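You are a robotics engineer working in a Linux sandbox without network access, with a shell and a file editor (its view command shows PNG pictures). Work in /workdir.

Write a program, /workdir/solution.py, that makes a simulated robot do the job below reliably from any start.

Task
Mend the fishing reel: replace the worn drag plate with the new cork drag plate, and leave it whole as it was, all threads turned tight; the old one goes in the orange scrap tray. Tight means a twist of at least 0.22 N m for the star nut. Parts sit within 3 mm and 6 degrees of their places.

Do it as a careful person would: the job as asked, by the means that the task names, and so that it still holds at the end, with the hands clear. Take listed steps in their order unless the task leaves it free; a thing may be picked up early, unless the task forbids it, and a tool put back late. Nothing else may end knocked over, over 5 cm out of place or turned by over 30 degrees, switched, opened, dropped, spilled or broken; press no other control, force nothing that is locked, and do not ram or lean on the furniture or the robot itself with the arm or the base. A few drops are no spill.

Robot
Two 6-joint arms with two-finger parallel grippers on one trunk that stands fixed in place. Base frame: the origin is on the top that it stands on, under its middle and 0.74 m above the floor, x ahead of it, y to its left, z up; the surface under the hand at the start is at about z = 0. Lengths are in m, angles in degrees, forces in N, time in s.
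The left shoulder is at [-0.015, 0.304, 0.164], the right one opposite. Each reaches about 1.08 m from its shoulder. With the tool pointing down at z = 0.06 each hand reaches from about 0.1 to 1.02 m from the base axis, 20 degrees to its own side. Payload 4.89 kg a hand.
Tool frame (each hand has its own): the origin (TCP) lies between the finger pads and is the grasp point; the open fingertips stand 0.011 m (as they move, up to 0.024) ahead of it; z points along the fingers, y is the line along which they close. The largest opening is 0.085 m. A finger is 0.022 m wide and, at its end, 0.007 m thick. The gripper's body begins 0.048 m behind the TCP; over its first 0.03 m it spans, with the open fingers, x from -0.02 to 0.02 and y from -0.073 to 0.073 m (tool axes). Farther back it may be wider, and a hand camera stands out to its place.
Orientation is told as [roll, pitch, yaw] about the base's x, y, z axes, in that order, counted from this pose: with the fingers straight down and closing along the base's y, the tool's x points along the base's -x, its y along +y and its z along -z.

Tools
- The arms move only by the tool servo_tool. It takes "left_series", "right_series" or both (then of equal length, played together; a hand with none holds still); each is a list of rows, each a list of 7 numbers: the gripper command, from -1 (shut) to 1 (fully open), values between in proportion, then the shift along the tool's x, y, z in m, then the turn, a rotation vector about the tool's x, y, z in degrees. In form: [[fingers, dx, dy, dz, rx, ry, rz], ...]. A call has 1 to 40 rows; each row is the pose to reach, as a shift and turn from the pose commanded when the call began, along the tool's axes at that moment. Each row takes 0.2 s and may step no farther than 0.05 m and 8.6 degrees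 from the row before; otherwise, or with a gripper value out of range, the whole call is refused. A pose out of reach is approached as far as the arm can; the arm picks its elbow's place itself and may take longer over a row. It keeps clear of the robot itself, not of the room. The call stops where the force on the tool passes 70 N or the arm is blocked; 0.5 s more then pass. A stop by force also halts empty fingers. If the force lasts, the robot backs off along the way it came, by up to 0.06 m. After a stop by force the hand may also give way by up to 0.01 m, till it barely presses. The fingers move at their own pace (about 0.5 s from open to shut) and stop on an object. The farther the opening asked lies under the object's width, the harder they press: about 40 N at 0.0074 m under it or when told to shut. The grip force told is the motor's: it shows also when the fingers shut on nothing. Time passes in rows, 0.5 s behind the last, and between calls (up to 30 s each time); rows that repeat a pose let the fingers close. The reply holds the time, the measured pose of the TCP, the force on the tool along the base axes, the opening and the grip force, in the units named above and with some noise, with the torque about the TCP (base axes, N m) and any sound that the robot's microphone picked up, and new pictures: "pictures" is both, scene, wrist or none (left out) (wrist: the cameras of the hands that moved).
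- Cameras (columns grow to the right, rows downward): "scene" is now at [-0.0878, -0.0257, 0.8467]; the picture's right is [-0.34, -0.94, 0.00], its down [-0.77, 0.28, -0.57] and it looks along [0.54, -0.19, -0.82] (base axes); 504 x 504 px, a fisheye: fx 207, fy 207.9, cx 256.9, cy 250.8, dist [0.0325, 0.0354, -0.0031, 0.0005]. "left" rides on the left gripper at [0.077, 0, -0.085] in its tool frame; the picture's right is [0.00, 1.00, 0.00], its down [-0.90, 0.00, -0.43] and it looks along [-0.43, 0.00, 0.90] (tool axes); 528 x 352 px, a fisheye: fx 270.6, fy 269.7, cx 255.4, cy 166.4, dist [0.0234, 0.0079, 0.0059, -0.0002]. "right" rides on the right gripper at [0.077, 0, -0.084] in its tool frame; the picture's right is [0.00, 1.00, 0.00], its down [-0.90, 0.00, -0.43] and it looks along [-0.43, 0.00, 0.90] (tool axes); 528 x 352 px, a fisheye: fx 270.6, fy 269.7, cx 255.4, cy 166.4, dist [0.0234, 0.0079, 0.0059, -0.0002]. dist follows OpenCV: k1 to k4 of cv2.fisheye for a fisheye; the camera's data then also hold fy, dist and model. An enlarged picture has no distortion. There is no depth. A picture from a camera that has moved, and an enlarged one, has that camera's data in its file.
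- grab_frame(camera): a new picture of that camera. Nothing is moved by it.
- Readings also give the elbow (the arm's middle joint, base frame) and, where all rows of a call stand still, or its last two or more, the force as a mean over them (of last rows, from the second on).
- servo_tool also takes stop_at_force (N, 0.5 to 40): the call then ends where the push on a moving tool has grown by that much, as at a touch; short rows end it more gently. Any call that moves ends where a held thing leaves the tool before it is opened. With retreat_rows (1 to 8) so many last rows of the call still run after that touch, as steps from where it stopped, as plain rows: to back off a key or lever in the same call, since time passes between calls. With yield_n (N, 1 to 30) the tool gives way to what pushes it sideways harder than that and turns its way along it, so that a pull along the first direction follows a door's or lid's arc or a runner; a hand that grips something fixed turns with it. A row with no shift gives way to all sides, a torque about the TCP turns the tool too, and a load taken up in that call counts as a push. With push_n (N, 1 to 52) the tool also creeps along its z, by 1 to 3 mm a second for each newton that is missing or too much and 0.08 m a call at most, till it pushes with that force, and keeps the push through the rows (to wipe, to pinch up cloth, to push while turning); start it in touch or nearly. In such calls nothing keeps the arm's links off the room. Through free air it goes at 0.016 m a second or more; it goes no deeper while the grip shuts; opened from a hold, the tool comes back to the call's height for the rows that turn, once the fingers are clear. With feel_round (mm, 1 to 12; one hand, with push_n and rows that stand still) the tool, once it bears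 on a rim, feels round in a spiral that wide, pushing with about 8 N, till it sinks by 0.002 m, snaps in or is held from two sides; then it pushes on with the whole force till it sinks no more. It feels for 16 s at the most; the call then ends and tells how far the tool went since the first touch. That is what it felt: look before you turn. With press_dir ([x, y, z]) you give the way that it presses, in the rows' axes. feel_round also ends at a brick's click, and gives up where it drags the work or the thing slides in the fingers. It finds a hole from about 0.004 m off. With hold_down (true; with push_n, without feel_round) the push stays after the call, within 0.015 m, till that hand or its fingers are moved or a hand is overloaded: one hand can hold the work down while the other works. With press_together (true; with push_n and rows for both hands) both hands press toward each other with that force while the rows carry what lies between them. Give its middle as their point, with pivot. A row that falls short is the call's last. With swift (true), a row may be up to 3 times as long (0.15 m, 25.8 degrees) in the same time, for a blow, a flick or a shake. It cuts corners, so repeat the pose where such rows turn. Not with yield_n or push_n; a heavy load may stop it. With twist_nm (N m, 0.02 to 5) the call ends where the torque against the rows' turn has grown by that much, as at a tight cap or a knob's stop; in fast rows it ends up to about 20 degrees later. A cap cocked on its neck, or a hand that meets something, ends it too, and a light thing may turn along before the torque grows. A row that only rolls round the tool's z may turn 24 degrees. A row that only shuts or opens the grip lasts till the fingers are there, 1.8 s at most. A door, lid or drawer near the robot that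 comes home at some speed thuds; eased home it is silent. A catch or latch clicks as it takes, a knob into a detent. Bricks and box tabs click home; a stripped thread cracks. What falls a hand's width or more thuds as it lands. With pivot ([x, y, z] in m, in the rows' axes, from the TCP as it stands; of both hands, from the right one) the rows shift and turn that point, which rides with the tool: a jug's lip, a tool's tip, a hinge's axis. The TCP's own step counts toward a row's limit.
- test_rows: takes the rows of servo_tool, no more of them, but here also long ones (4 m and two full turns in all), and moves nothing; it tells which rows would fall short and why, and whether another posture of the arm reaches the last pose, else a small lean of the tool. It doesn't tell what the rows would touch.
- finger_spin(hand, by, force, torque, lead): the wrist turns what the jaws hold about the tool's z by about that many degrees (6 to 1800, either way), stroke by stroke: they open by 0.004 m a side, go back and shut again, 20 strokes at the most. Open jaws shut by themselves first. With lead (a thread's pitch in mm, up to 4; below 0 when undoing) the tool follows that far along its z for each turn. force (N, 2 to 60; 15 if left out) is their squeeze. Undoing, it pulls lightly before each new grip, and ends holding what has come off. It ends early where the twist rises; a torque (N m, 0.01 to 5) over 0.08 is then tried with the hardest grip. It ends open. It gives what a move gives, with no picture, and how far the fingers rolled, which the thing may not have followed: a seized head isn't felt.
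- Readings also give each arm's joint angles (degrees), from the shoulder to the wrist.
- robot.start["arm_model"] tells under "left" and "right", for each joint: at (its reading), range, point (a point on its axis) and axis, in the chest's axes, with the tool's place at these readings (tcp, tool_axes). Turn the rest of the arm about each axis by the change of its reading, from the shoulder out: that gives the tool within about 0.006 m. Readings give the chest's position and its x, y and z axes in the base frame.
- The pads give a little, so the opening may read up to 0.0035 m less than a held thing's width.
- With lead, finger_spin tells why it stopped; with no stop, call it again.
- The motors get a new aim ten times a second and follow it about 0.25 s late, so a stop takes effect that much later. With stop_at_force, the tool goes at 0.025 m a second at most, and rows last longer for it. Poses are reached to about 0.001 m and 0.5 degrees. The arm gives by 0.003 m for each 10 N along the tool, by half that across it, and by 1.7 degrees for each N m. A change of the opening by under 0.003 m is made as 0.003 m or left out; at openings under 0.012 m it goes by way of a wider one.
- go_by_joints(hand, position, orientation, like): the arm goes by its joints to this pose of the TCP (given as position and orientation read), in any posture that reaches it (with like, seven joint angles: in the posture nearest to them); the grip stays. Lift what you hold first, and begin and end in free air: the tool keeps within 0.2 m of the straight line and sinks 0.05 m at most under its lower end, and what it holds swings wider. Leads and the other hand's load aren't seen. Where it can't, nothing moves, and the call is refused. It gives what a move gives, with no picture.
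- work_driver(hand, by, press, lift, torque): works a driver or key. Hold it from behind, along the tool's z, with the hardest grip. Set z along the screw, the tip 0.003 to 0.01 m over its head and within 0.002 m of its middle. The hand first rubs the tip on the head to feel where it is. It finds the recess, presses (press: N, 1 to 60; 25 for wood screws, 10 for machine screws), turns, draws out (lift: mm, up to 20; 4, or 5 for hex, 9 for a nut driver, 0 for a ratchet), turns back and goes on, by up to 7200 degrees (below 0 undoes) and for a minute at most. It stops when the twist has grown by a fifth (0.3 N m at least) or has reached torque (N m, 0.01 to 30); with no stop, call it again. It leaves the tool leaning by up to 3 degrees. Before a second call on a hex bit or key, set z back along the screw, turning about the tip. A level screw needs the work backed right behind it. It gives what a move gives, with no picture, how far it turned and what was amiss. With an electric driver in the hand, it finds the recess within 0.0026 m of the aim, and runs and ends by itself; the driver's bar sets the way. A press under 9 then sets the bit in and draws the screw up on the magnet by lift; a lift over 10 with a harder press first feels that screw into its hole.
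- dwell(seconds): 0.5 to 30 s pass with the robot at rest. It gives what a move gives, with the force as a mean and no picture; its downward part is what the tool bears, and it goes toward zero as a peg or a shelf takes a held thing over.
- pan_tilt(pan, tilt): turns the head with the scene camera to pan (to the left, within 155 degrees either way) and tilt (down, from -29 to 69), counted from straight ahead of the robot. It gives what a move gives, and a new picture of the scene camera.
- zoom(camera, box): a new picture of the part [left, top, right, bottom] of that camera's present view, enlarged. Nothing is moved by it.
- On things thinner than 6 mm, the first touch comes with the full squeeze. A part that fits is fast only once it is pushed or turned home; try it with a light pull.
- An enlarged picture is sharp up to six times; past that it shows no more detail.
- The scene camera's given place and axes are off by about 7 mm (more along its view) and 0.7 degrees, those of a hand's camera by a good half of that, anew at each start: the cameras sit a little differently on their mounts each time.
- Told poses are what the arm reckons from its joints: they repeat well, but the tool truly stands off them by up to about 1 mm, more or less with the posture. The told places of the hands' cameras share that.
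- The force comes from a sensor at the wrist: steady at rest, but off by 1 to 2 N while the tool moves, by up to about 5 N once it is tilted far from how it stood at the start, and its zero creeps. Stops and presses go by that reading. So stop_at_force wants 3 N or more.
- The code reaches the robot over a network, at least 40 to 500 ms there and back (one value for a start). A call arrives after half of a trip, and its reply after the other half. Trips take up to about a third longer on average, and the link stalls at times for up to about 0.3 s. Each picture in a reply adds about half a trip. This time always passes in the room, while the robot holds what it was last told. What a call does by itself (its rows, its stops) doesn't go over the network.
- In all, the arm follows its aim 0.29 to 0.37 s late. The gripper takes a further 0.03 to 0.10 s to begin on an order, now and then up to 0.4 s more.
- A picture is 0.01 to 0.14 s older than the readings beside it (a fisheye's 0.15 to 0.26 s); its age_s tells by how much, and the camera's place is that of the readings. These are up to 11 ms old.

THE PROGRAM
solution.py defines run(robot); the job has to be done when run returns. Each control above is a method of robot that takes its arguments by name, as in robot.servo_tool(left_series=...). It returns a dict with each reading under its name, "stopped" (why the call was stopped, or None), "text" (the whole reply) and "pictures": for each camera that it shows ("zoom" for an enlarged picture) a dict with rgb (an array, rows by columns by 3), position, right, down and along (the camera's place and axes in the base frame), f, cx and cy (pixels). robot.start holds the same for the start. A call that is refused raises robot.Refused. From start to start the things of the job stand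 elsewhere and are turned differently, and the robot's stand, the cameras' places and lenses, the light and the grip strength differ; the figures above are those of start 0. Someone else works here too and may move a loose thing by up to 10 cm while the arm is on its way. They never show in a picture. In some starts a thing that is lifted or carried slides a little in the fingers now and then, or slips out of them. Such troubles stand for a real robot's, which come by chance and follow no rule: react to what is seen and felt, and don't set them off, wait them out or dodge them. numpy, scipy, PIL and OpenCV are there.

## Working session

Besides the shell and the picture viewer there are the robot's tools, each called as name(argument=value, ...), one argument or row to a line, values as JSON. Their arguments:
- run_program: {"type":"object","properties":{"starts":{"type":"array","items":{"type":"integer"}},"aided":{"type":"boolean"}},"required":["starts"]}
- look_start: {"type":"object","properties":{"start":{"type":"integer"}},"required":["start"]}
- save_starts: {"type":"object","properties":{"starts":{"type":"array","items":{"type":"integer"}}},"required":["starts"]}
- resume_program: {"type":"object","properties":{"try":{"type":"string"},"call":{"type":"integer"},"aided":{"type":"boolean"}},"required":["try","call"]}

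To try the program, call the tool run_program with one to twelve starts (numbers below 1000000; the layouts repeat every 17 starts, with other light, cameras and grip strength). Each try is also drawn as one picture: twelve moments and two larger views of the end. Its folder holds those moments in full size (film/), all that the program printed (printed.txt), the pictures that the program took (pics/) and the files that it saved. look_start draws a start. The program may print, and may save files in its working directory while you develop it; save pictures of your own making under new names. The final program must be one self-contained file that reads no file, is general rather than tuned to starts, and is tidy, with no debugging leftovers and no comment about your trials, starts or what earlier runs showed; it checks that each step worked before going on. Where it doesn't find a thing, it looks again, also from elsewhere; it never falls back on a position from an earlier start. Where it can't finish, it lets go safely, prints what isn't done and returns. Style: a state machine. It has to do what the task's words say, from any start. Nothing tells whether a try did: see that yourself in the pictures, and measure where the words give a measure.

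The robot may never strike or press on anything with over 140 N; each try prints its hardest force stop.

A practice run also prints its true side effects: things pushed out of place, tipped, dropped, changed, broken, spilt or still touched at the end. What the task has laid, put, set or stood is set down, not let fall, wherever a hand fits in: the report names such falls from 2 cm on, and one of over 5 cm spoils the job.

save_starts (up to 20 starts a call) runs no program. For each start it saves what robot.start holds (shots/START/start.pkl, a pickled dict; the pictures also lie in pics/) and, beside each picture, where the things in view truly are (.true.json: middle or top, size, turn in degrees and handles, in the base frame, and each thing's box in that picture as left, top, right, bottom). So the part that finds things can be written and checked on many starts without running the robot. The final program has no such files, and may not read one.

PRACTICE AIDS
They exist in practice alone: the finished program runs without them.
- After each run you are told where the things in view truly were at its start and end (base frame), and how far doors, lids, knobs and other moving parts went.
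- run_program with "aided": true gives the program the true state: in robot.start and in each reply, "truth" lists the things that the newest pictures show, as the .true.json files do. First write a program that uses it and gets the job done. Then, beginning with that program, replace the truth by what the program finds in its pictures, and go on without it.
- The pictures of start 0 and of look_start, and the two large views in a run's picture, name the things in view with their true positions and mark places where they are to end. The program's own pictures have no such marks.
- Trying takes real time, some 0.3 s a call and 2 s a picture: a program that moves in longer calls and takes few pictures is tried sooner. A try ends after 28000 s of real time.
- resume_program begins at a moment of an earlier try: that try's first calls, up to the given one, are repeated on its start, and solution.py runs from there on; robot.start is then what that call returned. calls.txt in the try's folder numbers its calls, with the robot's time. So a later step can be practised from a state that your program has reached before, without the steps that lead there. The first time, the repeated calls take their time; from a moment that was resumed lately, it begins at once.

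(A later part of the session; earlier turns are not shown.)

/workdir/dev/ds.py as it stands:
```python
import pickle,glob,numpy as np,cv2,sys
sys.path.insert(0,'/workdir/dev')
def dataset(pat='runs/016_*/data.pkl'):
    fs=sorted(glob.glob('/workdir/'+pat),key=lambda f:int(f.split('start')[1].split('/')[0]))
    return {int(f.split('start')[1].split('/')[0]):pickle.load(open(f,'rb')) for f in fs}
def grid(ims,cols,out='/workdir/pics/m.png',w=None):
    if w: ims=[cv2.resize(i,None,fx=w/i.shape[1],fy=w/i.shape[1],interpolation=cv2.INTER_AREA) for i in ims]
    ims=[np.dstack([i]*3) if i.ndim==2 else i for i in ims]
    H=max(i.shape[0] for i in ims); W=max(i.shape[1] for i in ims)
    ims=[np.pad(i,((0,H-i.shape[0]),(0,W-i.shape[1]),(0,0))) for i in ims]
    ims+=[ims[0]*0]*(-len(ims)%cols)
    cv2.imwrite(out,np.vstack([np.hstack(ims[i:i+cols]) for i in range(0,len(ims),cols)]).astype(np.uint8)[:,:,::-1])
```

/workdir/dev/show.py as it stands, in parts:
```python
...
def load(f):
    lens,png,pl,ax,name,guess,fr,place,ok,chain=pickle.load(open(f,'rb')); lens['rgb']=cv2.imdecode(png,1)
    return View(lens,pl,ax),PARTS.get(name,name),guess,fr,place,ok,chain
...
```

```bash
cd /workdir && sed -n 1,270p src/g_job.py
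```

```text
# ---------------------------------------------------------------- the job

MENDED = [CORK, SPOOL, COLLAR, NUT]
ALL_YAWS = np.arange(0, 360, 15.0)
OVER_SPINDLE = SPINDLE_TOP + MARGIN + 0.001
HOVER = 0.03            # how far short of a grip or a set-down the hand stops to look
SPARE = 0.018           # how much wider than a part the fingers open
LOW_NUT = THREAD_START - 0.004      # a nut below this height is on its thread, or upside down
TOUCH = 4.0             # N
TIGHT = 0.36            # N m


class Job(Cell):
    """The state machine. Each state does one step, checks it and returns the state that follows."""

    def __init__(self, robot):
        super().__init__(robot)
        self.part = NUT             # the part being dealt with
        self.threaded = True        # the nut is on its thread
        self.tight = False          # and has been tightened on the mended reel
        self.nut_inverted = False   # its thread only takes with the right face up
        self.speckle = 0.0          # how plainly the new plate has shown its cork face
        self.askew = False          # the top part of the stack has to be put on afresh
        self.scrapped = False
        self.setbacks = 0

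    def run(self):
        state = self.survey
        try:
            while state:
                try:
                    state = state()
                except Slipped:
                    self.setback(f'the {self.part.name} keeps getting lost')
                    state = self.recover
                except Bumped:
                    self.setback('the hand keeps being stopped')
                    state = self.back_off
        except (Stuck, self.robot.Refused) as trouble:
            self.give_up(trouble)

    def setback(self, why):
        self.setbacks += 1
        if self.setbacks > 40:
            raise Stuck(why)

    def arrive(self, stances, **options):
        index = self.travel(stances, **options)
        if index is None:
            raise Stuck(f'there is no clear way to handle the {self.part.name}')
        return index

    def rise(self):
        self.hand.go(self.hand.aim.moved(HOVER * Z))

    # getting to know the table

    def survey(self):
        hand, left = self.hand, Hand(self.robot, 'left')
        left.go(left.aim.at(0.45), replace(left.aim, place=np.array([0.37, 0.09, 0.55])))
        self.robot.pan_tilt(pan=-20, tilt=58)
        views = [View(self.robot.zoom(camera='scene', box=[150, 135, 365, 350])['pictures']['zoom'])]
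        for outlook in OUTLOOKS:
            hand.go(hand.aim.at(max(hand.aim.place[2], outlook.place[2])), outlook)
            views.append(hand.look())
            if len(views) < 3:
                continue
            reel, self.leaflet = find_reel(views), find_leaflet(views)
            self.tray = next(filter(None, map(find_tray, views[::-1])), None)
            if reel and self.leaflet and self.tray:
                foot_behind = heading(reel.yaw + 90) @ (self.leaflet.place - reel.place) > 0
                self.reel = Pose(reel.place, reel.yaw + (0 if foot_behind else 180))
                self.bare = bare_table(views)
                places = likely_places(views[1:], CORK, reel.place, self.leaflet)[:4]
                if cork := next(filter(None, (self.see_lying(CORK, place) for place in places)), None):
                    self.lying[CORK] = cork
                return self.calibrate
        raise Stuck('the reel, the tray and the leaflet were not all found')

    def calibrate(self):
        """Find the spindle's axis and the camera's true place on the hand by looking at the spool from all round."""
        hand, shots = self.hand, []
        middle = hand.arm_bearing(self.reel.place)
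        for turn, z, lean in ((0, 0.21, 0), (-120, 0.145, 0), (0, 0.15, 20), (120, 0.145, 0)):
            if self.travel([Stance(at_height(self.reel.place, z), middle + turn, lean)]) is not None:
                hand.rest()
                shots.append((hand.look_at(self.seat(SPOOL).place + DOT_HEIGHT * Z, 0.064).lens, hand.stance))
        for _ in range(2):
            self.reel, misfit = fit_mount(hand, shots, self.reel)
        if misfit > 0.0004:
            self.setback('the spool could not be measured')
            return self.survey
        return self.decide

    def decide(self):
        if self.askew or WORN in self.stack:
            self.part = self.stack[-1]
            return self.unscrew if self.threaded else self.take_off
        if not self.scrapped:
            self.part = WORN
            return self.fetch
        if self.stack != MENDED:
            self.part = MENDED[len(self.stack)]
            return self.fetch
        self.part = NUT
        return self.finish if self.tight else self.screw

    # taking hold

    def release(self, spare=SPARE):
        self.hold = None
        self.hand.set_fingers(self.part.width + spare)

    def approach(self, poses, holds, **options):
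        """Stop short of the best of these holds on the part, in one of these poses; that hold and pose, or None."""
        choices = [(hold, pose) for pose, hold in product(poses, holds)
                   if -42 < hold.at(pose).lean < 57 and abs(hold.at(pose).roll) < (70 if hold.roll else 30)]
        index = self.travel([hold.at(pose) for hold, pose in choices], behind=HOVER, toward=self.part, **options)
        return None if index is None else choices[index]

    def grip(self, hold, pose):
        """Come in on the part along the fingers and shut them; tell whether they hold it."""
        hand, stance = self.hand, hold.at(pose)
        stance = replace(stance, yaw=hand.aim.yaw + wrap(stance.yaw - hand.aim.yaw))
        along = stance.axes[:, 2]
        hand.settle(stance.moved(along * (along @ (hand.aim.place - stance.place))))
        hand.probe(stance.place - hand.aim.place, 2 * TOUCH)
        if along @ (stance.place - hand.stance.place) < 0.003 and self.shut(hold, pose.place):
            return True
        self.release()
        hand.probe(-HOVER * along, 3 * TOUCH)
        self.setback(f'the {self.part.name} could not be gripped')
        return False

    def shut(self, hold, place):
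        self.hand.set_fingers(0)
        if hold.roll:
            self.hold = rim_hold(hold.yaw, np.copysign(90, hold.roll))
            return self.hand.opening > DOT_HEIGHT - 0.004
        now = self.hand.stance
        self.hold = replace(hold, offset=(place - now.place) @ now.axes * (1, 0, 1))
        return abs(self.hand.opening - self.part.width) < 0.004

    def grip_on_spindle(self, wound=None):
        part = self.part
        self.release()
        pose = self.seat(part)
        for _ in range(2):
            choice = self.approach([pose], plan_holds(part, [25 if part in (WORN, CORK) else 0]), wound=wound)
            if choice is None:
                raise Stuck(f'there is no clear way to the {part.name}')
            seen = self.see_on_spindle(part)
            if seen is None:
                raise Slipped
            turn = part.turn(seen.yaw - pose.yaw)
            height = seen.place[2] if seen.place[2] > part.seat + 0.003 else part.seat
            pose = Pose(at_height(pose.place, height), pose.yaw + turn)
            if abs(turn) < 5:
                break
        return self.grip(choice[0], pose)

    # the star nut

    def regrip_nut(self, z, sense):
        """Let go of the nut, wind the wrist back by whole arms against the sense of turning, and grip it again."""
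        hand, hold, place = self.hand, plan_hold(NUT, 0, 0), at_height(self.reel.place, z)
        self.release()
        hand.spin(-sense * 60 * ((sense * hand.winding + WRIST_RANGE + 3) // 60), pitch=0)
        hand.settle(hold.upright(place, hand.aim.yaw))
        if not self.shut(hold, place):
            raise Slipped

    def turn_nut(self, sense, **options):
        """One stroke to the end of the wrist's range; tell how far the nut rose and whether a twist ended it."""
        hand, yaw = self.hand, self.hand.stance.yaw
        stopped = hand.spin(sense * WRIST_RANGE - hand.winding, **options)
        return (hand.stance.yaw - yaw) / 360 * PITCH, stopped

    def unscrew(self):
        if not self.grip_on_spindle(wound=WRIST_RANGE):
            return self.decide
        z = self.held_place()[2]
        for _ in range(14):
            z = min(z + self.turn_nut(-1, twist_nm=1.5)[0], THREAD_START + 0.001)
            if z > THREAD_START - 0.002 and not self.hand.probe(0.004 * Z, TOUCH):
                self.threaded = False
                return self.lift_off
            self.regrip_nut(z, -1)
        raise Stuck('the star nut does not come off')

    def start_thread(self):
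        """Turn the nut under a light push until it holds against a light pull; its height then, or None."""
        hand = self.hand
        for _ in range(3):
            z = self.held_place()[2]
            rise, _ = self.turn_nut(1, step=12, twist_nm=0.15, push_n=TOUCH)
            self.nut_inverted = self.held_place()[2] < LOW_NUT
            if hand.probe(0.004 * Z, TOUCH):
                self.threaded, self.nut_inverted = True, False
                return (z if z < LOW_NUT else THREAD_START) + rise
            if self.nut_inverted:
                break
            hand.probe(-0.006 * Z, TOUCH)
            self.regrip_nut(THREAD_START, 1)
        return None

    def screw(self):
        if not self.hold and not self.grip_on_spindle(wound=-WRIST_RANGE):
            return self.decide
        z, snags = self.held_place()[2] if self.threaded else self.start_thread(), 0
        if z is None:
            self.setback('the thread of the star nut does not take')
            return self.lift_off
        while snags < 4:
            self.regrip_nut(max(z, NUT.seat), 1)
            rise, stopped = self.turn_nut(1, step=12, twist_nm=0.15)
            z += rise
            if stopped and z < NUT.seat + 0.0015 and self.tighten():
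                self.tight = True
                self.release()
                self.rise()
                return self.finish
            snags += stopped and rise > -0.0002 or z < NUT.seat - 0.002
        self.release()
        self.rise()
        self.setback('the star nut does not run down its thread')
        self.askew = True
        return self.decide

    def tighten(self):
        """Turn on in small steps until the twist is well past what is asked; tell whether it got there."""
        hand, twists = self.hand, [0, 0]
        for step in range(14):
            if hand.winding > WRIST_RANGE + 3:
                self.regrip_nut(NUT.seat, 1)
            hand.spin(4)
            twists.append(hand.reading('ft_torque')[2])
            if np.median(twists[-3:]) >= TIGHT:
                return True
            if step >= 5 and max(twists[-3:]) < 0.1:
                break
        return False

    # off the spindle

    def take_off(self):
        if self.part is WORN:
            self.measure_tray()
        return self.lift_off if self.grip_on_spindle() else self.decide

    def draw_off(self):
        """Lift the held part clear of the spindle; tell whether it came."""
        for _ in range(4):
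            caught = self.hand.probe((OVER_SPINDLE - self.held_place()[2]) * Z, TOUCH if self.part is NUT else 3 * TOUCH)
            self.feel_hold()
            if not caught or self.part is NUT:
                break
        return not caught

    def lift_off(self):
        if not self.draw_off():
            self.setback(f'the {self.part.name} does not come off the spindle')
            self.threaded = self.part is NUT
            self.release()
            self.rise()
            return self.decide
        self.check_hold()
        if self.held_place()[2] < OVER_SPINDLE - 0.003:
            self.draw_off()
        self.stack.pop()
```

```bash
cd /workdir && sed -n 270,530p src/g_job.py; cat dev/x7.py dev/wrap.py dev/build.sh
```

```text
        self.stack.pop()
        self.askew = False
        return self.scrap if self.part is WORN else self.park

    def set_down(self, spot):
        """Lower the part onto the spot and let go; False if there is no way.

        If the tool can't lean so far as to bring the part level, it leans enough for the part to tip onto its underside.
        """
        hand, hold, stances = self.hand, self.hold, []
        for yaw in ALL_YAWS:
            stance = replace(hold, lean=min(hold.lean, max(50, hold.lean - 65)), roll=0.6 * hold.roll).upright(spot, yaw)
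            stances.append(stance.moved((spot[2] - lowest(self.balls(stance))) * Z))
        if self.travel(stances, above=HOVER) is None:
            return False
        if not hand.probe(-(HOVER + 0.008) * Z, TOUCH):
            self.rise()
            return False
        self.lying[self.part] = Pose(at_height(self.held_place(), spot[2]), hand.stance.yaw - hold.yaw)
        self.release(0.05 if hold.roll else SPARE)
        if hold.roll:
            hand.go(hand.aim.moved(-0.05 * hand.aim.axes[:, 2]))
        self.rise()
        return True

    def look_again(self):
        """Measure the part where it should lie; tell whether it lies flat there."""
        known = self.lying[self.part]
        if pose := self.see_lying(self.part, known.place):
            self.lying[self.part] = self.same_way_round(pose, known.yaw)
        return pose is not None

    def same_way_round(self, pose, yaw):
        return replace(pose, yaw=yaw + self.part.turn(pose.yaw - yaw))

    def park(self):
        tried = []
        for spot in self.free_spots(self.part):
            if all(span(spot, other) > 0.05 for other in tried):
                tried.append(spot)
                if not self.set_down(spot):
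                    continue
                if self.look_again():
                    return self.decide
                self.bare[np.linalg.norm(flat_grid(BENCH, BENCH_HALF, CELL) - spot, axis=-1) < 0.01] = 0
                raise Slipped
        raise Stuck(f'there is no room for the {self.part.name}')

    def scrap(self):
        floor = self.tray.place + TRAY_FLOOR * Z
        if not any(self.set_down(floor + aside * heading(bearing(floor - self.hand.base))) for aside in (0, 0.02)):
            self.setback('the worn plate does not go into the tray')
            return self.park
        place = self.lying[WORN].place
        pose = self.lying[WORN] if self.look_again() else self.examine(WORN, place)[1]
        self.measure_tray()
        self.scrapped = pose is not None and self.in_tray(pose.place, 0.02) and pose.place[2] < TRAY_HEIGHT
        if not self.scrapped:
            raise Slipped
        return self.decide

    # onto the spindle

    def fetch(self):
        """Pick up a part that lies flat."""
        part = self.part
        if part not in self.lying:
            return self.recover
        known = self.lying[part]
        self.release()
        leans = {WORN: (25, 35), CORK: (0, 15, 25, 35)}.get(part, (0,))
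        choice = self.approach([known], plan_holds(part, leans), wound=-WRIST_RANGE if part is NUT else 0)
        if choice is None:
            return self.rescue
        if not self.look_again():
            raise Slipped
        if span(self.lying[part].place, known.place) > 0.005:
            return self.fetch
        if self.on_wrong_face():
            return self.turn_over
        if not self.grip(choice[0], self.lying[part]):
            return self.fetch
        del self.lying[part]
        self.hand.go(self.hand.aim.moved(0.02 * Z))
        if part is WORN:
            return self.scrap
        if not self.check_hold():
            self.setback(f'the {part.name} does not sit straight in the fingers')
            return self.park
        return self.put_on

    def on_wrong_face(self):
        if self.part is CORK:
            place = self.lying[CORK].place
            now = speckle(self.hand.look_at(place + CORK.height * Z, CORK.radius + 0.004), place)
            self.speckle = max(self.speckle, now)
            return now < 0.45 * self.speckle
        return self.part is NUT and self.nut_inverted

    def turn_over(self):
        """Take the part with the tool leaning far one way, to put it down leaning the other way."""
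        part = self.part
        self.setback(f'the {part.name} keeps lying upside down')
        choice = self.approach([self.lying[part]], plan_holds(part, [-40], range(30, 360, 60) if part is NUT else None))
        if choice is None:
            return self.rescue
        if not self.grip(*choice):
            return self.fetch
        del self.lying[part]
        self.hold, self.nut_inverted = self.hold.overturned(), False
        return self.park

    def put_on(self):
        hand, hold, part = self.hand, self.hold, self.part
        over = at_height(self.reel.place, OVER_SPINDLE)
        as_it_was = self.reel.yaw + hold.yaw
        if part not in (SPOOL, COLLAR) or self.travel([hold.upright(over, as_it_was)]) is None:
            self.arrive([hold.upright(over, yaw) for yaw in ([as_it_was + 180] if part is SPOOL else ALL_YAWS)],
                        wound=-WRIST_RANGE if part is NUT else None)
        if not self.check_hold() or not self.slide_down():
            self.setback(f'the {part.name} does not go on the spindle')
            self.draw_off()
            return self.park
        self.stack.append(part)
        if part is NUT:
            return self.screw
        self.release()
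        self.rise()
        return self.check_seat

    def slide_down(self):
        """Centre the held part and lower it over the spindle to where it comes to rest; tell whether it got there."""
        hand, part = self.hand, self.part
        hand.settle(self.hold.upright(at_height(self.reel.place, OVER_SPINDLE), hand.aim.yaw))
        rest = THREAD_START if part is NUT else part.seat
        for attempt in range(4):
            way = self.held_place()[2] - rest + 0.003
            if abs(self.hold.lean) < 20:
                way = min(way, hand.aim.place[2] + PALM - SPINDLE_TOP - 0.001)
            if not hand.probe(-way * Z, TOUCH * (1 + attempt / 2)):
                return True
            if self.held_place()[2] > rest + 0.0015 and not self.check_hold():
                break
            if self.held_place()[2] < rest + (0.0015 if part is NUT else 0.003):
                return True
            if self.held_place()[2] > THREAD_START:
                hand.feel_for_hole()
        return False

    def check_seat(self):
        pose = self.see_on_spindle(self.part)
        if pose is None:
            raise Slipped
        return self.judge_seat(pose)

    def judge_seat(self, pose):
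        part = self.part
        is_turned = part is SPOOL and abs(wrap(pose.yaw - self.reel.yaw, 180)) > 4
        self.askew = part is not NUT and (is_turned or pose.place[2] > part.seat + 0.0035)
        if self.askew:
            self.setback(f'the {part.name} does not sit right')
        return self.decide

    # trouble

    def recover(self):
        """Find the part again after it has slipped or been moved."""
        part, known = self.part, self.lying.pop(self.part, self.reel)
        near, yaw = (self.held_place(), self.hand.aim.yaw - self.hold.yaw) if self.hold else (known.place, known.yaw)
        self.stack = [other for other in self.stack if other is not part]
        self.askew = False
        self.release()
        self.rise()
        belongs = part is WORN or WORN in self.stack or self.scrapped and self.stack == MENDED[:MENDED.index(part)]
        if belongs and span(near, self.reel.place) < 0.08:
            self.stack.append(part)
            if self.face(self.seat(part).place, 0.17, unit(Z + 0.5 * heading(bearing(self.hand.base - near)))):
                if pose := self.see_on_spindle(part):
                    return self.judge_seat(pose)
            self.stack.pop()
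        pose = self.search(part, near)
        if pose is None:
            raise Stuck(f'the {part.name} was not found')
        if belongs and pose.tilt < 8 and np.linalg.norm(pose.place - self.seat(part).place) < 0.004 and self.scrapped:
            self.stack.append(part)
            return self.judge_seat(pose)
        self.threaded &= part is not NUT
        self.lying[part] = self.same_way_round(pose, yaw)
        flat = pose.tilt < 15 and pose.place[2] < TRAY_HEIGHT / 2 and self.look_again()
        return self.decide if flat and span(pose.place, self.reel.place) > 0.06 + part.radius else self.rescue

    def rescue(self):
        """Pick up a part that leans, stands on edge or lies in a corner, to lay it flat in the open."""
        hand, part, pose = self.hand, self.part, self.lying[self.part]
        poses = [pose, pose.overturned(part.height)] if part.two_faced else [pose]
        holds = plan_holds(part, (-15, 0, 15, 25, 35, 50), range(0, 360, 30 if part is NUT else 15))
        if part is SPOOL:
            between_knobs = [yaw for yaw in ALL_YAWS if abs(part.turn(yaw)) <= 45]
            holds += [rim_hold(yaw, roll) for yaw, roll in product(between_knobs, (90, -90, 125, -125))]
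        else:
            holds += plan_holds(part, (65, 80, 90, 105), range(0, 360, 30 if part is NUT else 15))
        for spare in (SPARE, SPARE / 2):
            self.release(spare)
            if choice := self.approach(poses, holds):
                break
        else:
            raise Stuck(f'the {part.name} lies where the fingers cannot get at it')
        if not self.grip(*choice):
            self.empty_grips.append(pose.place)
            return self.recover
        del self.lying[part]
        if span(pose.place, self.reel.place) < 0.01:
            self.draw_off()
        else:
            hand.probe(-HOVER * hand.aim.axes[:, 2], 3 * TOUCH)
        return self.scrap if part is WORN else self.park

    def back_off(self):
        """After a bump: go up, and keep higher from now on."""
        self.clutter += 0.03
        carrying = self.hold and self.part not in self.stack
        if not carrying:
            self.release()
        self.hand.probe(HOVER * Z, 5 * TOUCH)
        return self.survey if self.bare is None else self.park if carrying else self.decide

    # the end

    def finish(self):
        pose = self.see_on_spindle(NUT)
        if pose is None or pose.place[2] > NUT.seat + 0.003:
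            self.setback('the star nut is not down on the collar')
            self.tight, self.askew = False, True
            return self.decide
        self.hand.go(self.hand.aim.at(0.3))
        print('Done: the cork plate is in, the star nut is tight and the worn plate lies in the tray.')
        return None

    def give_up(self, trouble):
        """Put down what the hand carries, move it clear and tell what is left to do."""
        hand = self.hand
        try:
            if self.hold and self.part not in self.stack:
                if not any(self.set_down(spot) for spot in self.free_spots(self.part)[:200:40]):
                    hand.probe(-hand.aim.place[2] * Z, TOUCH)
        except (Slipped, Bumped, self.robot.Refused):
            pass
        self.release()
        hand.probe(max(0.25 - hand.aim.place[2], 0.01) * Z, 5 * TOUCH)
        undone = [f'the {part.name} is not on the reel' for part in MENDED if part not in self.stack]
        undone += ['the worn plate is not in the tray'] * (not self.scrapped)
        undone += ['the star nut has not been tightened'] * (not self.tight)
        print(f'Not done, because {trouble}: {"; ".join(undone)}.')


def run(robot):
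    Job(robot).run()


# ======== dev: drop one kind of part in mid-motion, again and again
DROP_PART, DROP_MAX = SPOOL, 6
def experiment(job):
    rng = np.random.default_rng(int(job.robot.start['pictures']['right']['rgb'].sum()) + 2)
    hand, go, drops, check_seat = job.hand, job.hand.go, [], job.check_seat
    def _go(*stances):
        caller = _sys._getframe(1).f_code.co_name
        if job.hold and caller == 'travel' and job.part is DROP_PART and len(drops) < DROP_MAX and abs(job.hold.lean) < 30 and (job.part not in job.stack):
            path = hand.path(hand.aim, *stances)
            if len(path) > 3 and (span(path[0].place, job.reel.place) < 0.03 and path[0].place[2] > 0.13 or span(path[-1].place, job.reel.place) < 0.03):
                k = rng.integers(0, len(path)); path = (path + [path[-1]] * 2)[:k + 2][:40]
                rows = hand.series(path)['right_series']
                for row in rows[k:]: row[0] = 2 * (job.part.width + 0.004) / 0.085 - 1
                hand.fingers = rows[-1][0]; hand.reply = job.robot.servo_tool(right_series=rows, pictures='none'); hand.aim = hand.stance
                drops.append(job.part); LOG('DROP', job.part.name, _mm(job.held_place()), 'from axis %.0f' % (1000 * span(job.held_place(), job.reel.place)))
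                _trail.append('D%.0f' % (1000 * span(job.held_place(), job.reel.place)))
                raise Slipped
        go(*stances)
    hand.go = _go
    job.check_seat = lambda: None if job.part is DROP_PART else check_seat()
    Job.run(job)


# ======== dev logging (not part of the final program)
import sys as _sys, pickle as _pickle, traceback as _tb
_log = open('log.txt', 'w'); _n = [0]; _seen = [0]
def LOG(*a): print(*a, file=_log, flush=True)
def _mm(v): return '[' + ' '.join('%.1f' % (1000 * x) for x in v) + ']'
def _chain():
    f, names = _sys._getframe(2), []
    while f and f.f_code.co_name != 'run':
        if not f.f_code.co_name.startswith(('_', '<')) and f.f_code.co_name != 'play': names.append(f.f_code.co_name)
        f = f.f_back
    return '/'.join(names[::-1])
class _Proxy:
    def __init__(s, r): s.r = r; s.start = r.start; s.Refused = r.Refused; s.t = 0; s.tests = 0; s.truth = {}
    def __getattr__(s, name):
        def _call(**kw):
            r = getattr(s.r, name)(**kw); _n[0] += 1
            for t in r.get('truth', []): s.truth[t['name']] = t
            if name == 'test_rows':
                if 'every row' not in r['text']: LOG(_n[0], '  test', r['text'][:150].replace('\n', ' '))
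            elif 'right_position' in r:
                s.t = r['t']
                extra = [l for l in r['text'].split('\n') if l and not l.startswith(('left_', 'right_', 'chest', 'head', 't:', 'stopped', 'right joints', 'left joints'))]
                LOG(_n[0], '%.1f' % r['t'], _chain(), len(kw.get('right_series', [])), {k: v for k, v in kw.items() if 'series' not in k and k not in ('pictures', 'hand', 'position', 'like', 'orientation', 'press_dir')} or '', _mm(r['right_position']), r['right_orientation'], 'F', r['right_ft_force'], 'T', r['right_ft_torque'], 'w%.1f' % (1000 * r['right_grip_width']), 'f%.0f' % r['right_finger_force'], 'j%.0f' % r['right_joint angles'][6], r['stopped'] or '', ' '.join(extra))
            return r
        return _call
_see_part = see_part
def see_part(view, part, guess, freedoms, *a, **k):
    pose = _see_part(view, part, guess, freedoms, *a, **k); _seen[0] += 1
    place, edge = fit_rings(view, part.rings, guess, freedoms)
    LOG('   see%d' % _seen[0], _chain(), part.name, 'OK' if pose else 'NO', _mm(place), 'off', _mm(place - guess), 'edge %s col %.2f' % (np.round(edge, 2), colour_share(view, part, place)), 'yaw %.1f' % pose.yaw if pose else '')
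    _pickle.dump(({k: v for k, v in view.lens.items() if k != 'rgb'}, cv2.imencode('.png', view.lens['rgb'])[1], view.place, view.axes, part.name, guess, freedoms, place, pose is not None, _chain()), open('see%03d.pkl' % _seen[0], 'wb'))
    return pose
_locate = locate
def locate(views, part, middle, reach):
    out = _locate(views, part, middle, reach); _seen[0] += 1
    LOG('   loc%d' % _seen[0], _chain(), part.name, len(views), 'at', _mm(middle), 'score %.2f' % out[0], _mm(out[1].points(part.height / 2 * Z)), 'yaw %.0f tilt %.0f fall %.0f' % (out[1].yaw, out[1].tilt, out[1].fall))
    _pickle.dump(([({k: x for k, x in v.lens.items() if k != 'rgb'}, cv2.imencode('.png', v.lens['rgb'])[1], v.place, v.axes) for v in views], part.name, middle, reach, out[0], (out[1].place, out[1].yaw, out[1].tilt, out[1].fall)), open('loc%03d.pkl' % _seen[0], 'wb'))
    return out
_likely = likely_places
def likely_places(views, part, near, leaflet):
    out = _likely(views, part, near, leaflet); _seen[0] += 1; LOG('   likely%d' % _seen[0], part.name, len(views), ' '.join(map(_mm, out[:5])))
    _pickle.dump(([({k: x for k, x in v.lens.items() if k != 'rgb'}, cv2.imencode('.png', v.lens['rgb'])[1], v.place, v.axes) for v in views], part.name, near, (leaflet.place, leaflet.yaw)), open('lik%03d.pkl' % _seen[0], 'wb'))
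    return out
_fit_mount = fit_mount
def fit_mount(hand, shots, reel):
    out = _fit_mount(hand, shots, reel); LOG('   mount', _mm(hand.mount_error[:3]), np.round(np.degrees(hand.mount_error[3:]), 2), _mm(out[0].place), '%.2f misfit %.3f' % (out[0].yaw, 1000 * out[1])); return out
_trail = []
def _state(name):
    f = getattr(Job, name)
    def _g(self, *a):
        LOG('==', name, self.part.name, 'call', _n[0]); _trail.append(name + ':' + self.part.name[:4] if name in ('rescue', 'give_up', 'turn_over') else '')
        try: return f(self, *a)
        except Exception as e:
            LOG('!!', name, repr(e)); _trail.append('%s@%s:%s' % (type(e).__name__, name, self.part.name[:4])); raise
    setattr(Job, name, _g)
for _s in 'survey calibrate unscrew screw take_off lift_off park scrap fetch turn_over put_on check_seat recover rescue back_off finish give_up'.split(): _state(_s)
def run(robot):
    p = _Proxy(robot); job = Job(p)
    try: (experiment if 'experiment' in globals() else Job.run)(job)
    except Exception: LOG(_tb.format_exc()); print(_tb.format_exc()[-900:])
    print('t=%.0f calls=%d setbacks=%d' % (p.t, _n[0], job.setbacks), ' '.join(filter(None, _trail))[:500])
#!/bin/bash
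# build.sh [final | extra files]
cd /workdir
if [ "$1" = final ]; then cat src/*.py > solution.py; else cat src/*.py dev/wrap.py "$@" > solution.py; fi
python -c "import ast;ast.parse(open('solution.py').read())" && python -m pyflakes solution.py 2>/dev/null; true
```

```bash
cd /workdir && cp -r src dev/src_v3 && cat dev/lg.py dev/ed.py dev/showloc.py && ls runs | tail -12 && grep -n -E "^==|^!!|DROP|loc|likely" runs/035_start6/log.txt | cut -c1-220 | tail -70
```

```text
"""lg.py RUN pattern before after : compact log around a pattern"""
import sys, re
run, pat = sys.argv[1], sys.argv[2]
b, a = (int(sys.argv[3]), int(sys.argv[4])) if len(sys.argv) > 4 else (6, 30)
L = open('runs/%s/log.txt' % run).read().split('\n')
keep = set()
for i, l in enumerate(L):
    if re.search(pat, l): keep |= set(range(max(i - b, 0), min(i + a + 1, len(L))))
last = -1
for i in sorted(keep):
    l = L[i]
    l = re.sub(r" T \[[^\]]*\]", "", l) if 'tighten' not in l else l
    l = re.sub(r"\{'stop_at_force': ([\d.]+)\}", r"sf\1", l)
    l = l.replace('stopped in row', 'STOP').replace(' (right hand)', '').replace('/travel/go', '/tg').replace('/set_fingers', '/sf')
    if i != last + 1: print('...')
    print(l[:170]); last = i
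def sub(p, old, new):
    p='src/'+[f for f in __import__('os').listdir('src') if f.startswith(p)][0]
    s=open(p).read(); assert s.count(old)==1, (s.count(old), old); open(p,'w').write(s.replace(old,new))
"""showloc.py RUN n.. : the views of a locate() with the fitted shape"""
import sys; sys.path.insert(0,'dev')
from ds import *
exec(''.join(open(f).read() for f in sorted(glob.glob('src/*.py'))))
PARTS={p.name:p for p in (NUT,COLLAR,SPOOL,WORN,CORK)}
def loadloc(run,n):
    vs,name,middle,reach,score,pose=pickle.load(open('runs/%s/loc%03d.pkl'%(run,n),'rb')); views=[]
    for lens,png,pl,ax in vs: lens['rgb']=cv2.imdecode(png,1); views.append(View(lens,pl,ax))
    return views,PARTS[name],middle,reach,score,Pose(*pose)
def draw(v,part,pose,text):
    im=(255*(v.lens['rgb']/255.)**.7).astype(np.uint8).copy()
    for u in v.project(pose.points(np.array(part.shape).reshape(-1,3))): cv2.circle(im,tuple(int(round(a)) for a in u),1,(255,0,255),-1)
    cv2.putText(im,text,(4,22),0,.7,(255,255,0),2); return im
if __name__=='__main__':
    ims=[]
    for a in sys.argv[1:]:
        if 'start' in a: run=a; continue
        views,part,middle,reach,score,pose=loadloc(run,int(a))
        ims+=[draw(v,part,pose,'%s %.2f t%.0f'%(a,score,pose.tilt)) for v in (views*2)[:3]]
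    grid(ims,3,w=400)
033_start6
034_start1
034_start10
034_start3
035_start0
035_start10
035_start12
035_start14
035_start16
035_start4
035_start6
035_start9
243:   loc37 recover/search/examine spool 3 at [210.0 -54.0 24.0] score 0.94 [211.9 -54.6 37.1] yaw 91 tilt 18 fall 152
244:== rescue spool call 289
250:== park spool call 296
256:== fetch spool call 302
264:== put_on spool call 311
266:DROP spool [305.5 -100.0 127.4] from axis 1
267:!! put_on Slipped()
268:== recover spool call 313
276:   likely42 spool 3 [242.0 -70.0 34.0] [22.0 -82.0 74.0] [-50.0 -86.0 34.0] [470.0 -126.0 64.0] [94.0 -70.0 114.0]
280:   loc43 recover/search/examine spool 3 at [242.0 -70.0 34.0] score 0.87 [235.6 -67.1 44.5] yaw 76 tilt 30 fall 156
281:== rescue spool call 336
286:== recover spool call 342
293:   likely45 spool 3 [242.0 -66.0 54.0] [258.0 -130.0 14.0] [178.0 -42.0 114.0] [-34.0 82.0 104.0] [-42.0 -94.0 74.0]
297:   loc46 recover/search/examine spool 3 at [242.0 -66.0 54.0] score 0.92 [235.6 -66.0 44.0] yaw 77 tilt 30 fall 156
298:== rescue spool call 364
303:== recover spool call 370
310:   likely48 spool 3 [242.0 -66.0 54.0] [258.0 -130.0 14.0] [222.0 -2.0 114.0] [-34.0 82.0 104.0] [-30.0 -98.0 74.0]
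314:   loc49 recover/search/examine spool 3 at [242.0 -66.0 54.0] score 0.92 [237.0 -66.0 45.0] yaw 75 tilt 31 fall 155
318:   loc50 recover/search/examine spool 3 at [258.0 -130.0 14.0] score 0.73 [235.9 -65.7 44.1] yaw 77 tilt 30 fall 152
322:   likely51 spool 3 [242.0 -58.0 34.0] [-2.0 -90.0 124.0] [-74.0 -62.0 24.0] [386.0 -90.0 14.0] [-38.0 -146.0 114.0]
332:   loc52 recover/search/examine spool 3 at [-2.0 -90.0 124.0] score 0.31 [-53.6 -88.1 167.6] yaw 122 tilt 79 fall -47
459:   loc53 recover/search/examine spool 3 at [-74.0 -62.0 24.0] score 0.28 [-120.8 -77.6 56.8] yaw 55 tilt 85 fall -14
463:   likely54 spool 3 [238.0 -66.0 24.0] [238.0 -134.0 14.0] [250.0 -2.0 104.0] [374.0 -78.0 14.0] [14.0 14.0 14.0]
467:   loc55 recover/search/examine spool 3 at [250.0 -2.0 104.0] score 0.90 [236.5 -65.4 45.8] yaw 77 tilt 31 fall 150
471:   loc56 recover/search/examine spool 3 at [374.0 -78.0 14.0] score 0.20 [365.0 -91.8 53.5] yaw 55 tilt 54 fall 176
475:   likely57 spool 3 [46.0 -326.0 74.0] [-10.0 -362.0 44.0] [118.0 -334.0 84.0] [210.0 -442.0 114.0] [-78.0 -370.0 14.0]
482:   loc58 recover/search/examine spool 3 at [46.0 -326.0 74.0] score 0.24 [70.6 -364.5 50.2] yaw 150 tilt 86 fall -95
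486:   loc59 recover/search/examine spool 3 at [-10.0 -362.0 44.0] score 0.39 [22.1 -377.5 51.6] yaw 46 tilt 81 fall -53
550:   likely60 spool 3 [230.0 -62.0 44.0] [294.0 -50.0 14.0] [162.0 -62.0 94.0] [-10.0 -246.0 114.0] [-126.0 -74.0 114.0]
755:   loc61 recover/search/examine spool 3 at [294.0 -50.0 14.0] score 0.52 [236.0 -66.0 45.2] yaw -171 tilt 30 fall 159
759:   loc62 recover/search/examine spool 3 at [162.0 -62.0 94.0] score 0.47 [232.5 -63.8 63.4] yaw 3 tilt 109 fall -24
760:== rescue spool call 902
767:== recover spool call 910
772:   likely63 spool 3 [234.0 -70.0 24.0] [2.0 -66.0 124.0] [30.0 10.0 14.0] [42.0 -150.0 84.0] [-74.0 -74.0 24.0]
782:   loc64 recover/search/examine spool 3 at [2.0 -66.0 124.0] score 0.36 [-50.2 -80.5 184.0] yaw -179 tilt 81 fall -179
789:   loc65 recover/search/examine spool 3 at [30.0 10.0 14.0] score 0.29 [0.3 -1.0 23.7] yaw 159 tilt 2 fall -21
793:   likely66 spool 3 [238.0 -66.0 54.0] [470.0 -210.0 84.0] [82.0 -334.0 64.0] [70.0 -398.0 34.0] [-22.0 -238.0 64.0]
797:   loc67 recover/search/examine spool 3 at [238.0 -66.0 54.0] score 0.92 [236.1 -66.0 45.6] yaw 77 tilt 32 fall 157
801:   loc68 recover/search/examine spool 3 at [470.0 -210.0 84.0] score 0.32 [506.4 -245.0 53.4] yaw 37 tilt 71 fall 179
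805:   likely69 spool 3 [242.0 -54.0 44.0] [230.0 -118.0 14.0] [98.0 -130.0 54.0] [18.0 10.0 14.0] [398.0 -58.0 14.0]
809:   loc70 recover/search/examine spool 3 at [230.0 -118.0 14.0] score 0.79 [236.9 -65.7 44.9] yaw 77 tilt 32 fall 154
813:   loc71 recover/search/examine spool 3 at [98.0 -130.0 54.0] score 0.12 [174.1 -167.9 70.1] yaw 23 tilt 87 fall 6
862:   likely72 spool 3 [226.0 -62.0 44.0] [294.0 -54.0 14.0] [46.0 -366.0 54.0] [-6.0 -234.0 124.0] [-114.0 -54.0 54.0]
1061:   loc73 recover/search/examine spool 3 at [294.0 -54.0 14.0] score 0.59 [236.8 -65.7 46.2] yaw 121 tilt 34 fall 162
1068:   loc74 recover/search/examine spool 3 at [46.0 -366.0 54.0] score 0.27 [69.2 -420.1 79.1] yaw 27 tilt 152 fall -1
1072:   likely75 spool 3 [218.0 -10.0 14.0] [258.0 -62.0 54.0] [490.0 -238.0 64.0] [62.0 -142.0 114.0] [294.0 -118.0 94.0]
1076:   loc76 recover/search/examine spool 3 at [218.0 -10.0 14.0] score 0.72 [236.1 -65.6 46.2] yaw 76 tilt 31 fall 156
1080:   loc77 recover/search/examine spool 3 at [490.0 -238.0 64.0] score 0.37 [532.8 -281.1 51.6] yaw 45 tilt 103 fall 55
1317:   likely78 spool 2 [178.0 -86.0 14.0] [330.0 -74.0 44.0] [90.0 -222.0 14.0] [62.0 -162.0 54.0] [50.0 -98.0 14.0]
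1321:   loc79 recover/search/examine spool 3 at [178.0 -86.0 14.0] score 0.54 [236.8 -66.0 45.1] yaw 118 tilt 31 fall 155
1325:   loc80 recover/search/examine spool 3 at [330.0 -74.0 44.0] score 0.20 [356.1 -90.9 54.5] yaw 128 tilt 65 fall 178
1327:!! recover Bumped()
1328:== back_off spool call 1558
1330:!! back_off Slipped()
1331:== recover spool call 1559
1338:   likely82 spool 3 [238.0 -70.0 24.0] [22.0 -78.0 74.0] [-50.0 -86.0 34.0] [94.0 -74.0 114.0] [6.0 110.0 84.0]
1348:   loc83 recover/search/examine spool 3 at [22.0 -78.0 74.0] score 0.32 [-32.6 -77.2 110.2] yaw 134 tilt 85 fall -46
1442:   loc84 recover/search/examine spool 3 at [-50.0 -86.0 34.0] score 0.22 [-42.0 -54.7 95.6] yaw -21 tilt 75 fall 28
1446:   likely85 spool 3 [238.0 -66.0 54.0] [458.0 -214.0 104.0] [82.0 -326.0 74.0] [70.0 -394.0 34.0] [-26.0 -238.0 54.0]
1450:   loc86 recover/search/examine spool 3 at [238.0 -66.0 54.0] score 0.91 [237.0 -66.0 45.4] yaw 76 tilt 31 fall 153
1454:   loc87 recover/search/examine spool 3 at [458.0 -214.0 104.0] score 0.43 [552.3 -246.7 48.8] yaw 98 tilt 100 fall -17
1458:   likely88 spool 3 [506.0 -194.0 94.0] [50.0 -334.0 74.0] [-10.0 -362.0 44.0] [410.0 -430.0 124.0] [642.0 -578.0 14.0]
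1462:   loc89 recover/search/examine spool 3 at [506.0 -194.0 94.0] score 0.42 [549.2 -246.6 49.5] yaw 36 tilt 96 fall -21
1472:   loc90 recover/search/examine spool 3 at [50.0 -334.0 74.0] score 0.36 [68.7 -376.0 48.3] yaw 131 tilt 101 fall -113
1493:   likely91 spool 3 [238.0 -50.0 44.0] [226.0 -114.0 14.0] [110.0 -118.0 64.0] [274.0 6.0 124.0] [14.0 10.0 14.0]
1497:   loc92 recover/search/examine spool 3 at [226.0 -114.0 14.0] score 0.78 [236.6 -65.8 45.1] yaw 77 tilt 33 fall 154
1501:   loc93 recover/search/examine spool 3 at [110.0 -118.0 64.0] score 0.12 [135.5 -108.0 49.5] yaw 53 tilt 103 fall -177
1502:== rescue spool call 1790
1504:!! rescue Stuck('the spool lies where the fingers cannot get at it')
1505:== give_up spool call 1791
```

```bash
cd /workdir && sed -n 281,303p runs/035_start6/log.txt | cut -c1-260; python dev/showloc.py 035_start6 46
```

```text
== rescue spool call 336
339 544.0 rescue/approach/travel/go 12  [214.8 -59.9 103.4] [-2.7, 15.1, 150.9] F [0.7, -0.4, 0.2] T [0.04, 0.13, 0.02] w50.3 f0 j-96  
340 544.9 rescue/grip/settle 0  [215.1 -58.9 103.5] [-2.7, 15.1, 150.9] F [0.5, -0.4, -0.1] T [0.04, 0.08, 0.02] w50.3 f0 j-96  
341 547.2 rescue/grip/probe 9 {'stop_at_force': 8.0} [221.1 -61.7 80.7] [-2.5, 15.1, 150.9] F [-0.5, -0.4, 0.2] T [-0.02, 0.08, 0.0] w50.0 f0 j-97 stopped in row 8 (right hand): the force on the tool changed by as much as was asked; the commanded pose now lies
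342 549.7 rescue/grip/probe 9 {'stop_at_force': 12.0} [213.7 -58.8 109.9] [-2.7, 15.1, 150.9] F [0.7, 0.0, -0.3] T [-0.01, 0.1, 0.0] w50.3 f0 j-96  
== recover spool call 342
343 550.9 recover/rise/go 2  [213.9 -59.1 140.3] [-2.7, 15.1, 150.9] F [0.3, -0.3, -0.4] T [0.02, 0.05, 0.0] w50.3 f0 j-96  
345 553.3 recover/face/travel/go 8  [229.9 -101.0 119.1] [0.0, 0.0, 120.0] F [-0.2, 0.4, 0.0] T [-0.07, 0.01, 0.01] w50.3 f0 j-80  
   see44 recover/see_on_spindle/see spool NO [304.9 -100.5 50.6] off [-0.1 -0.3 -2.4] edge [0.22 0.07 0.03] col 0.48 
348 557.1 recover/search/viewpoints/face/travel/go 13  [179.8 37.9 178.8] [-0.2, -0.1, -150.1] F [0.4, -0.7, -0.2] T [0.09, 0.08, 0.0] w50.3 f0 j-151  
351 562.1 recover/search/viewpoints/face/travel/go 20  [135.6 -5.3 178.9] [-0.1, -0.2, 60.1] F [0.7, -0.6, 0.1] T [0.08, 0.12, 0.0] w50.3 f0 j1  
354 565.2 recover/search/viewpoints/face/travel/go 11  [95.5 74.0 100.5] [0.4, 45.0, 90.4] F [1.5, -0.8, 0.2] T [0.1, 0.22, -0.13] w50.3 f0 j-11  
   likely45 spool 3 [242.0 -66.0 54.0] [258.0 -130.0 14.0] [178.0 -42.0 114.0] [-34.0 82.0 104.0] [-42.0 -94.0 74.0]
357 568.8 recover/search/examine/viewpoints/face/travel/go 8  [263.3 -27.8 180.5] [0.1, 20.0, 60.2] F [0.4, -0.4, 0.1] T [0.05, 0.11, -0.02] w50.3 f0 j-12  
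360 572.0 recover/search/examine/viewpoints/face/travel/go 11  [317.2 0.2 171.8] [0.2, 0.0, 119.9] F [-0.2, -0.7, 0.0] T [0.07, -0.02, 0.01] w50.3 f0 j-77  
363 575.6 recover/search/examine/viewpoints/face/travel/go 13  [175.7 8.9 172.2] [-0.1, 0.1, -150.1] F [0.3, -0.7, 0.1] T [0.1, 0.08, 0.01] w50.3 f0 j-153  
   loc46 recover/search/examine spool 3 at [242.0 -66.0 54.0] score 0.92 [235.6 -66.0 44.0] yaw 77 tilt 30 fall 156
== rescue spool call 364
367 600.4 rescue/approach/travel/go 12  [215.0 -58.0 103.6] [-2.3, 15.3, 151.7] F [0.3, 0.0, 0.0] T [-0.03, 0.05, 0.01] w50.3 f0 j-96  
368 601.3 rescue/grip/settle 0  [215.1 -57.9 102.8] [-2.4, 15.3, 151.7] F [0.6, 0.0, 0.0] T [-0.02, 0.09, 0.0] w50.3 f0 j-96  
369 603.6 rescue/grip/probe 9 {'stop_at_force': 8.0} [220.7 -60.4 80.3] [-2.3, 15.3, 151.7] F [0.1, 0.2, 0.5] T [-0.02, 0.13, -0.02] w50.3 f0 j-97 stopped in row 8 (right hand): the force on the tool changed by as much as was asked; the commanded pose now lies
370 606.1 rescue/grip/probe 9 {'stop_at_force': 12.0} [213.5 -57.7 110.1] [-2.4, 15.3, 151.7] F [0.7, 0.1, -0.7] T [-0.03, 0.08, -0.02] w50.3 f0 j-96  
== recover spool call 370
```

View /workdir/pics/m.png

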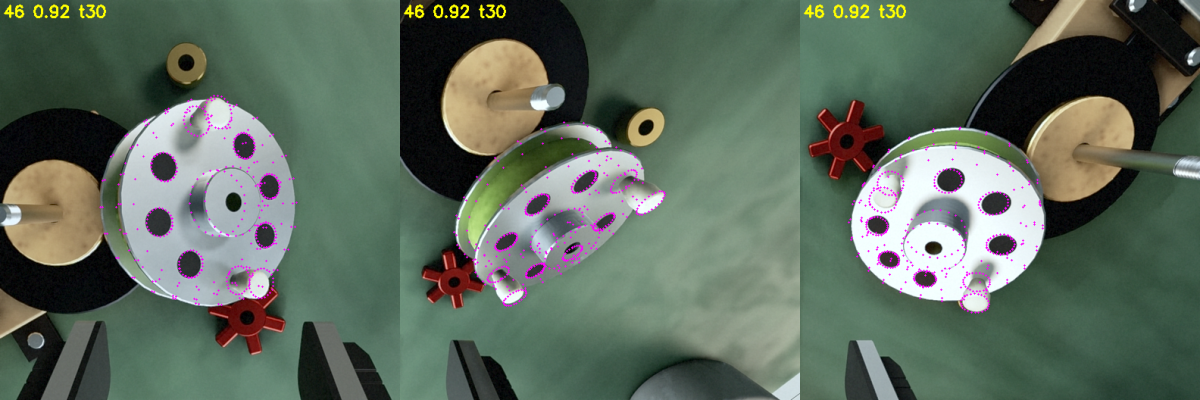

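```bash
cd /workdir && grep -n -E "^==|^!!|DROP|loc|likely" runs/035_start0/log.txt | cut -c1-200 | tail -32; ls runs/035_start0 | head -20; ls runs/035_start0/film
```

```text
210:== put_on spool call 239
212:DROP spool [209.1 -109.2 126.4] from axis 29
213:!! put_on Slipped()
214:== recover spool call 241
222:   likely32 spool 3 [354.0 -170.0 34.0] [314.0 -118.0 114.0] [154.0 -454.0 74.0] [174.0 -390.0 104.0] [38.0 -326.0 114.0]
227:   loc33 recover/search/examine spool 3 at [354.0 -170.0 34.0] score 1.03 [352.1 -168.4 23.3] yaw -55 tilt 179 fall -82
228:== rescue spool call 265
234:== park spool call 272
241:== fetch spool call 279
251:== put_on spool call 290
253:DROP spool [257.1 -124.7 118.6] from axis 80
254:!! put_on Slipped()
255:== recover spool call 292
263:   likely38 spool 3 [298.0 -146.0 24.0] [206.0 6.0 84.0] [42.0 50.0 84.0] [-14.0 122.0 14.0] [406.0 106.0 64.0]
267:   loc39 recover/search/examine spool 3 at [298.0 -146.0 24.0] score 0.96 [299.0 -143.9 23.2] yaw 2 tilt 0 fall 0
269:== fetch spool call 316
277:== put_on spool call 325
279:DROP spool [180.5 -102.7 127.6] from axis 0
280:!! put_on Slipped()
281:== recover spool call 327
289:   likely44 spool 3 [-26.0 -186.0 114.0] [38.0 -338.0 64.0] [362.0 -218.0 14.0] [66.0 -278.0 104.0] [14.0 -402.0 34.0]
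293:   loc45 recover/search/examine spool 3 at [-26.0 -186.0 114.0] score 0.28 [-51.7 -262.4 156.1] yaw 175 tilt 58 fall -136
300:   loc46 recover/search/examine spool 3 at [38.0 -338.0 64.0] score 0.41 [46.6 -378.4 24.3] yaw 165 tilt 164 fall 80
304:   likely47 spool 3 [170.0 -94.0 104.0] [238.0 -46.0 34.0] [134.0 -38.0 104.0] [10.0 70.0 44.0] [346.0 -214.0 14.0]
311:   loc48 recover/search/examine spool 3 at [170.0 -94.0 104.0] score 0.45 [180.8 -100.2 24.9] yaw 161 tilt 169 fall 62
318:   loc49 recover/search/examine spool 3 at [238.0 -46.0 34.0] score 0.31 [253.3 18.0 48.2] yaw 49 tilt 110 fall -157
355:   likely50 spool 3 [46.0 -394.0 14.0] [-18.0 -306.0 104.0] [46.0 -326.0 74.0] [-170.0 -210.0 64.0] [74.0 -458.0 74.0]
362:   loc51 recover/search/examine spool 3 at [46.0 -394.0 14.0] score 0.22 [43.1 -359.0 46.2] yaw 13 tilt 117 fall 86
372:   loc52 recover/search/examine spool 3 at [-18.0 -306.0 104.0] score 0.39 [34.7 -370.2 50.8] yaw -151 tilt 83 fall -67
373:== rescue spool call 464
375:!! rescue Stuck('the spool lies where the fingers cannot get at it')
376:== give_up spool call 465
calls.txt
film
film.png
lik001.pkl
lik011.pkl
lik025.pkl
lik032.pkl
lik038.pkl
lik044.pkl
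lik047.pkl
lik050.pkl
loc012.pkl
loc026.pkl
loc033.pkl
loc039.pkl
loc045.pkl
loc046.pkl
loc048.pkl
loc049.pkl
loc051.pkl
00_0s.png
01_36s.png
02_66s.png
03_105s.png
04_136s.png
05_194s.png
06_261s.png
07_362s.png
08_456s.png
09_652s.png
10_770s.png
11_875s.png
```

```bash
cd /workdir && ls shots | head -30 | tr '\n' ' '; ls shots/0/pics; python - <<'E'
import json,glob,numpy as np
for s in range(17):
    T={}
    for f in glob.glob(f'shots/{s}/pics/*.true.json'):
        d=json.load(open(f))
        for t in (d if isinstance(d,list) else d.get('things',[])): T[t['name']]=t
    if s==0:
        for k,v in T.items(): print(k,{a:b for a,b in v.items() if a!='box'})
E
```

```text
0 1 10 11 12 13 14 15 16 2 3 4 5 6 7 8 9 000_left.json
000_left.png
000_left.true.json
000_right.json
000_right.png
000_right.true.json
000_scene.json
000_scene.png
000_scene.true.json
new cork drag plate {'name': 'new cork drag plate', 'centre': [0.234, -0.204, 0.005], 'size': [0.052, 0.052, 0.009], 'yaw': 114.0, 'tilt': 0, 'foot_top_z': [0.0, 0.009]}
reel spool {'name': 'reel spool', 'centre': [0.18, -0.102, 0.072], 'size': [0.1, 0.1, 0.047], 'yaw': -45.0, 'tilt': 0, 'foot_top_z': [0.049, 0.096]}
brass collar {'name': 'brass collar', 'centre': [0.18, -0.102, 0.097], 'size': [0.022, 0.022, 0.012], 'yaw': -45.0, 'tilt': 0, 'foot_top_z': [0.091, 0.103]}
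star nut {'name': 'star nut', 'centre': [0.18, -0.102, 0.109], 'size': [0.046, 0.044, 0.012], 'yaw': -45.0, 'tilt': 0, 'foot_top_z': [0.103, 0.115]}
scrap {'name': 'scrap', 'top': [0.364, -0.412, 0.004], 'size': [0.124, 0.104], 'yaw': -47.0}
reel leaflet {'name': 'reel leaflet', 'centre': [0.37, 0.003, 0.133], 'size': [0.42, 0.193, 0.265], 'yaw': -47.0, 'tilt': 0, 'foot_top_z': [0.0, 0.265]}
blue fishing line spool {'name': 'blue fishing line spool', 'centre': [0.742, -0.191, 0.011], 'size': [0.08, 0.08, 0.022], 'yaw': -45.0, 'tilt': 0, 'foot_top_z': [0.0, 0.022]}
orange scrap tray {'name': 'orange scrap tray', 'centre': [0.364, -0.412, 0.01], 'size': [0.13, 0.11, 0.02], 'yaw': -47.0, 'tilt': 0, 'foot_top_z': [0.0, 0.02]}
```

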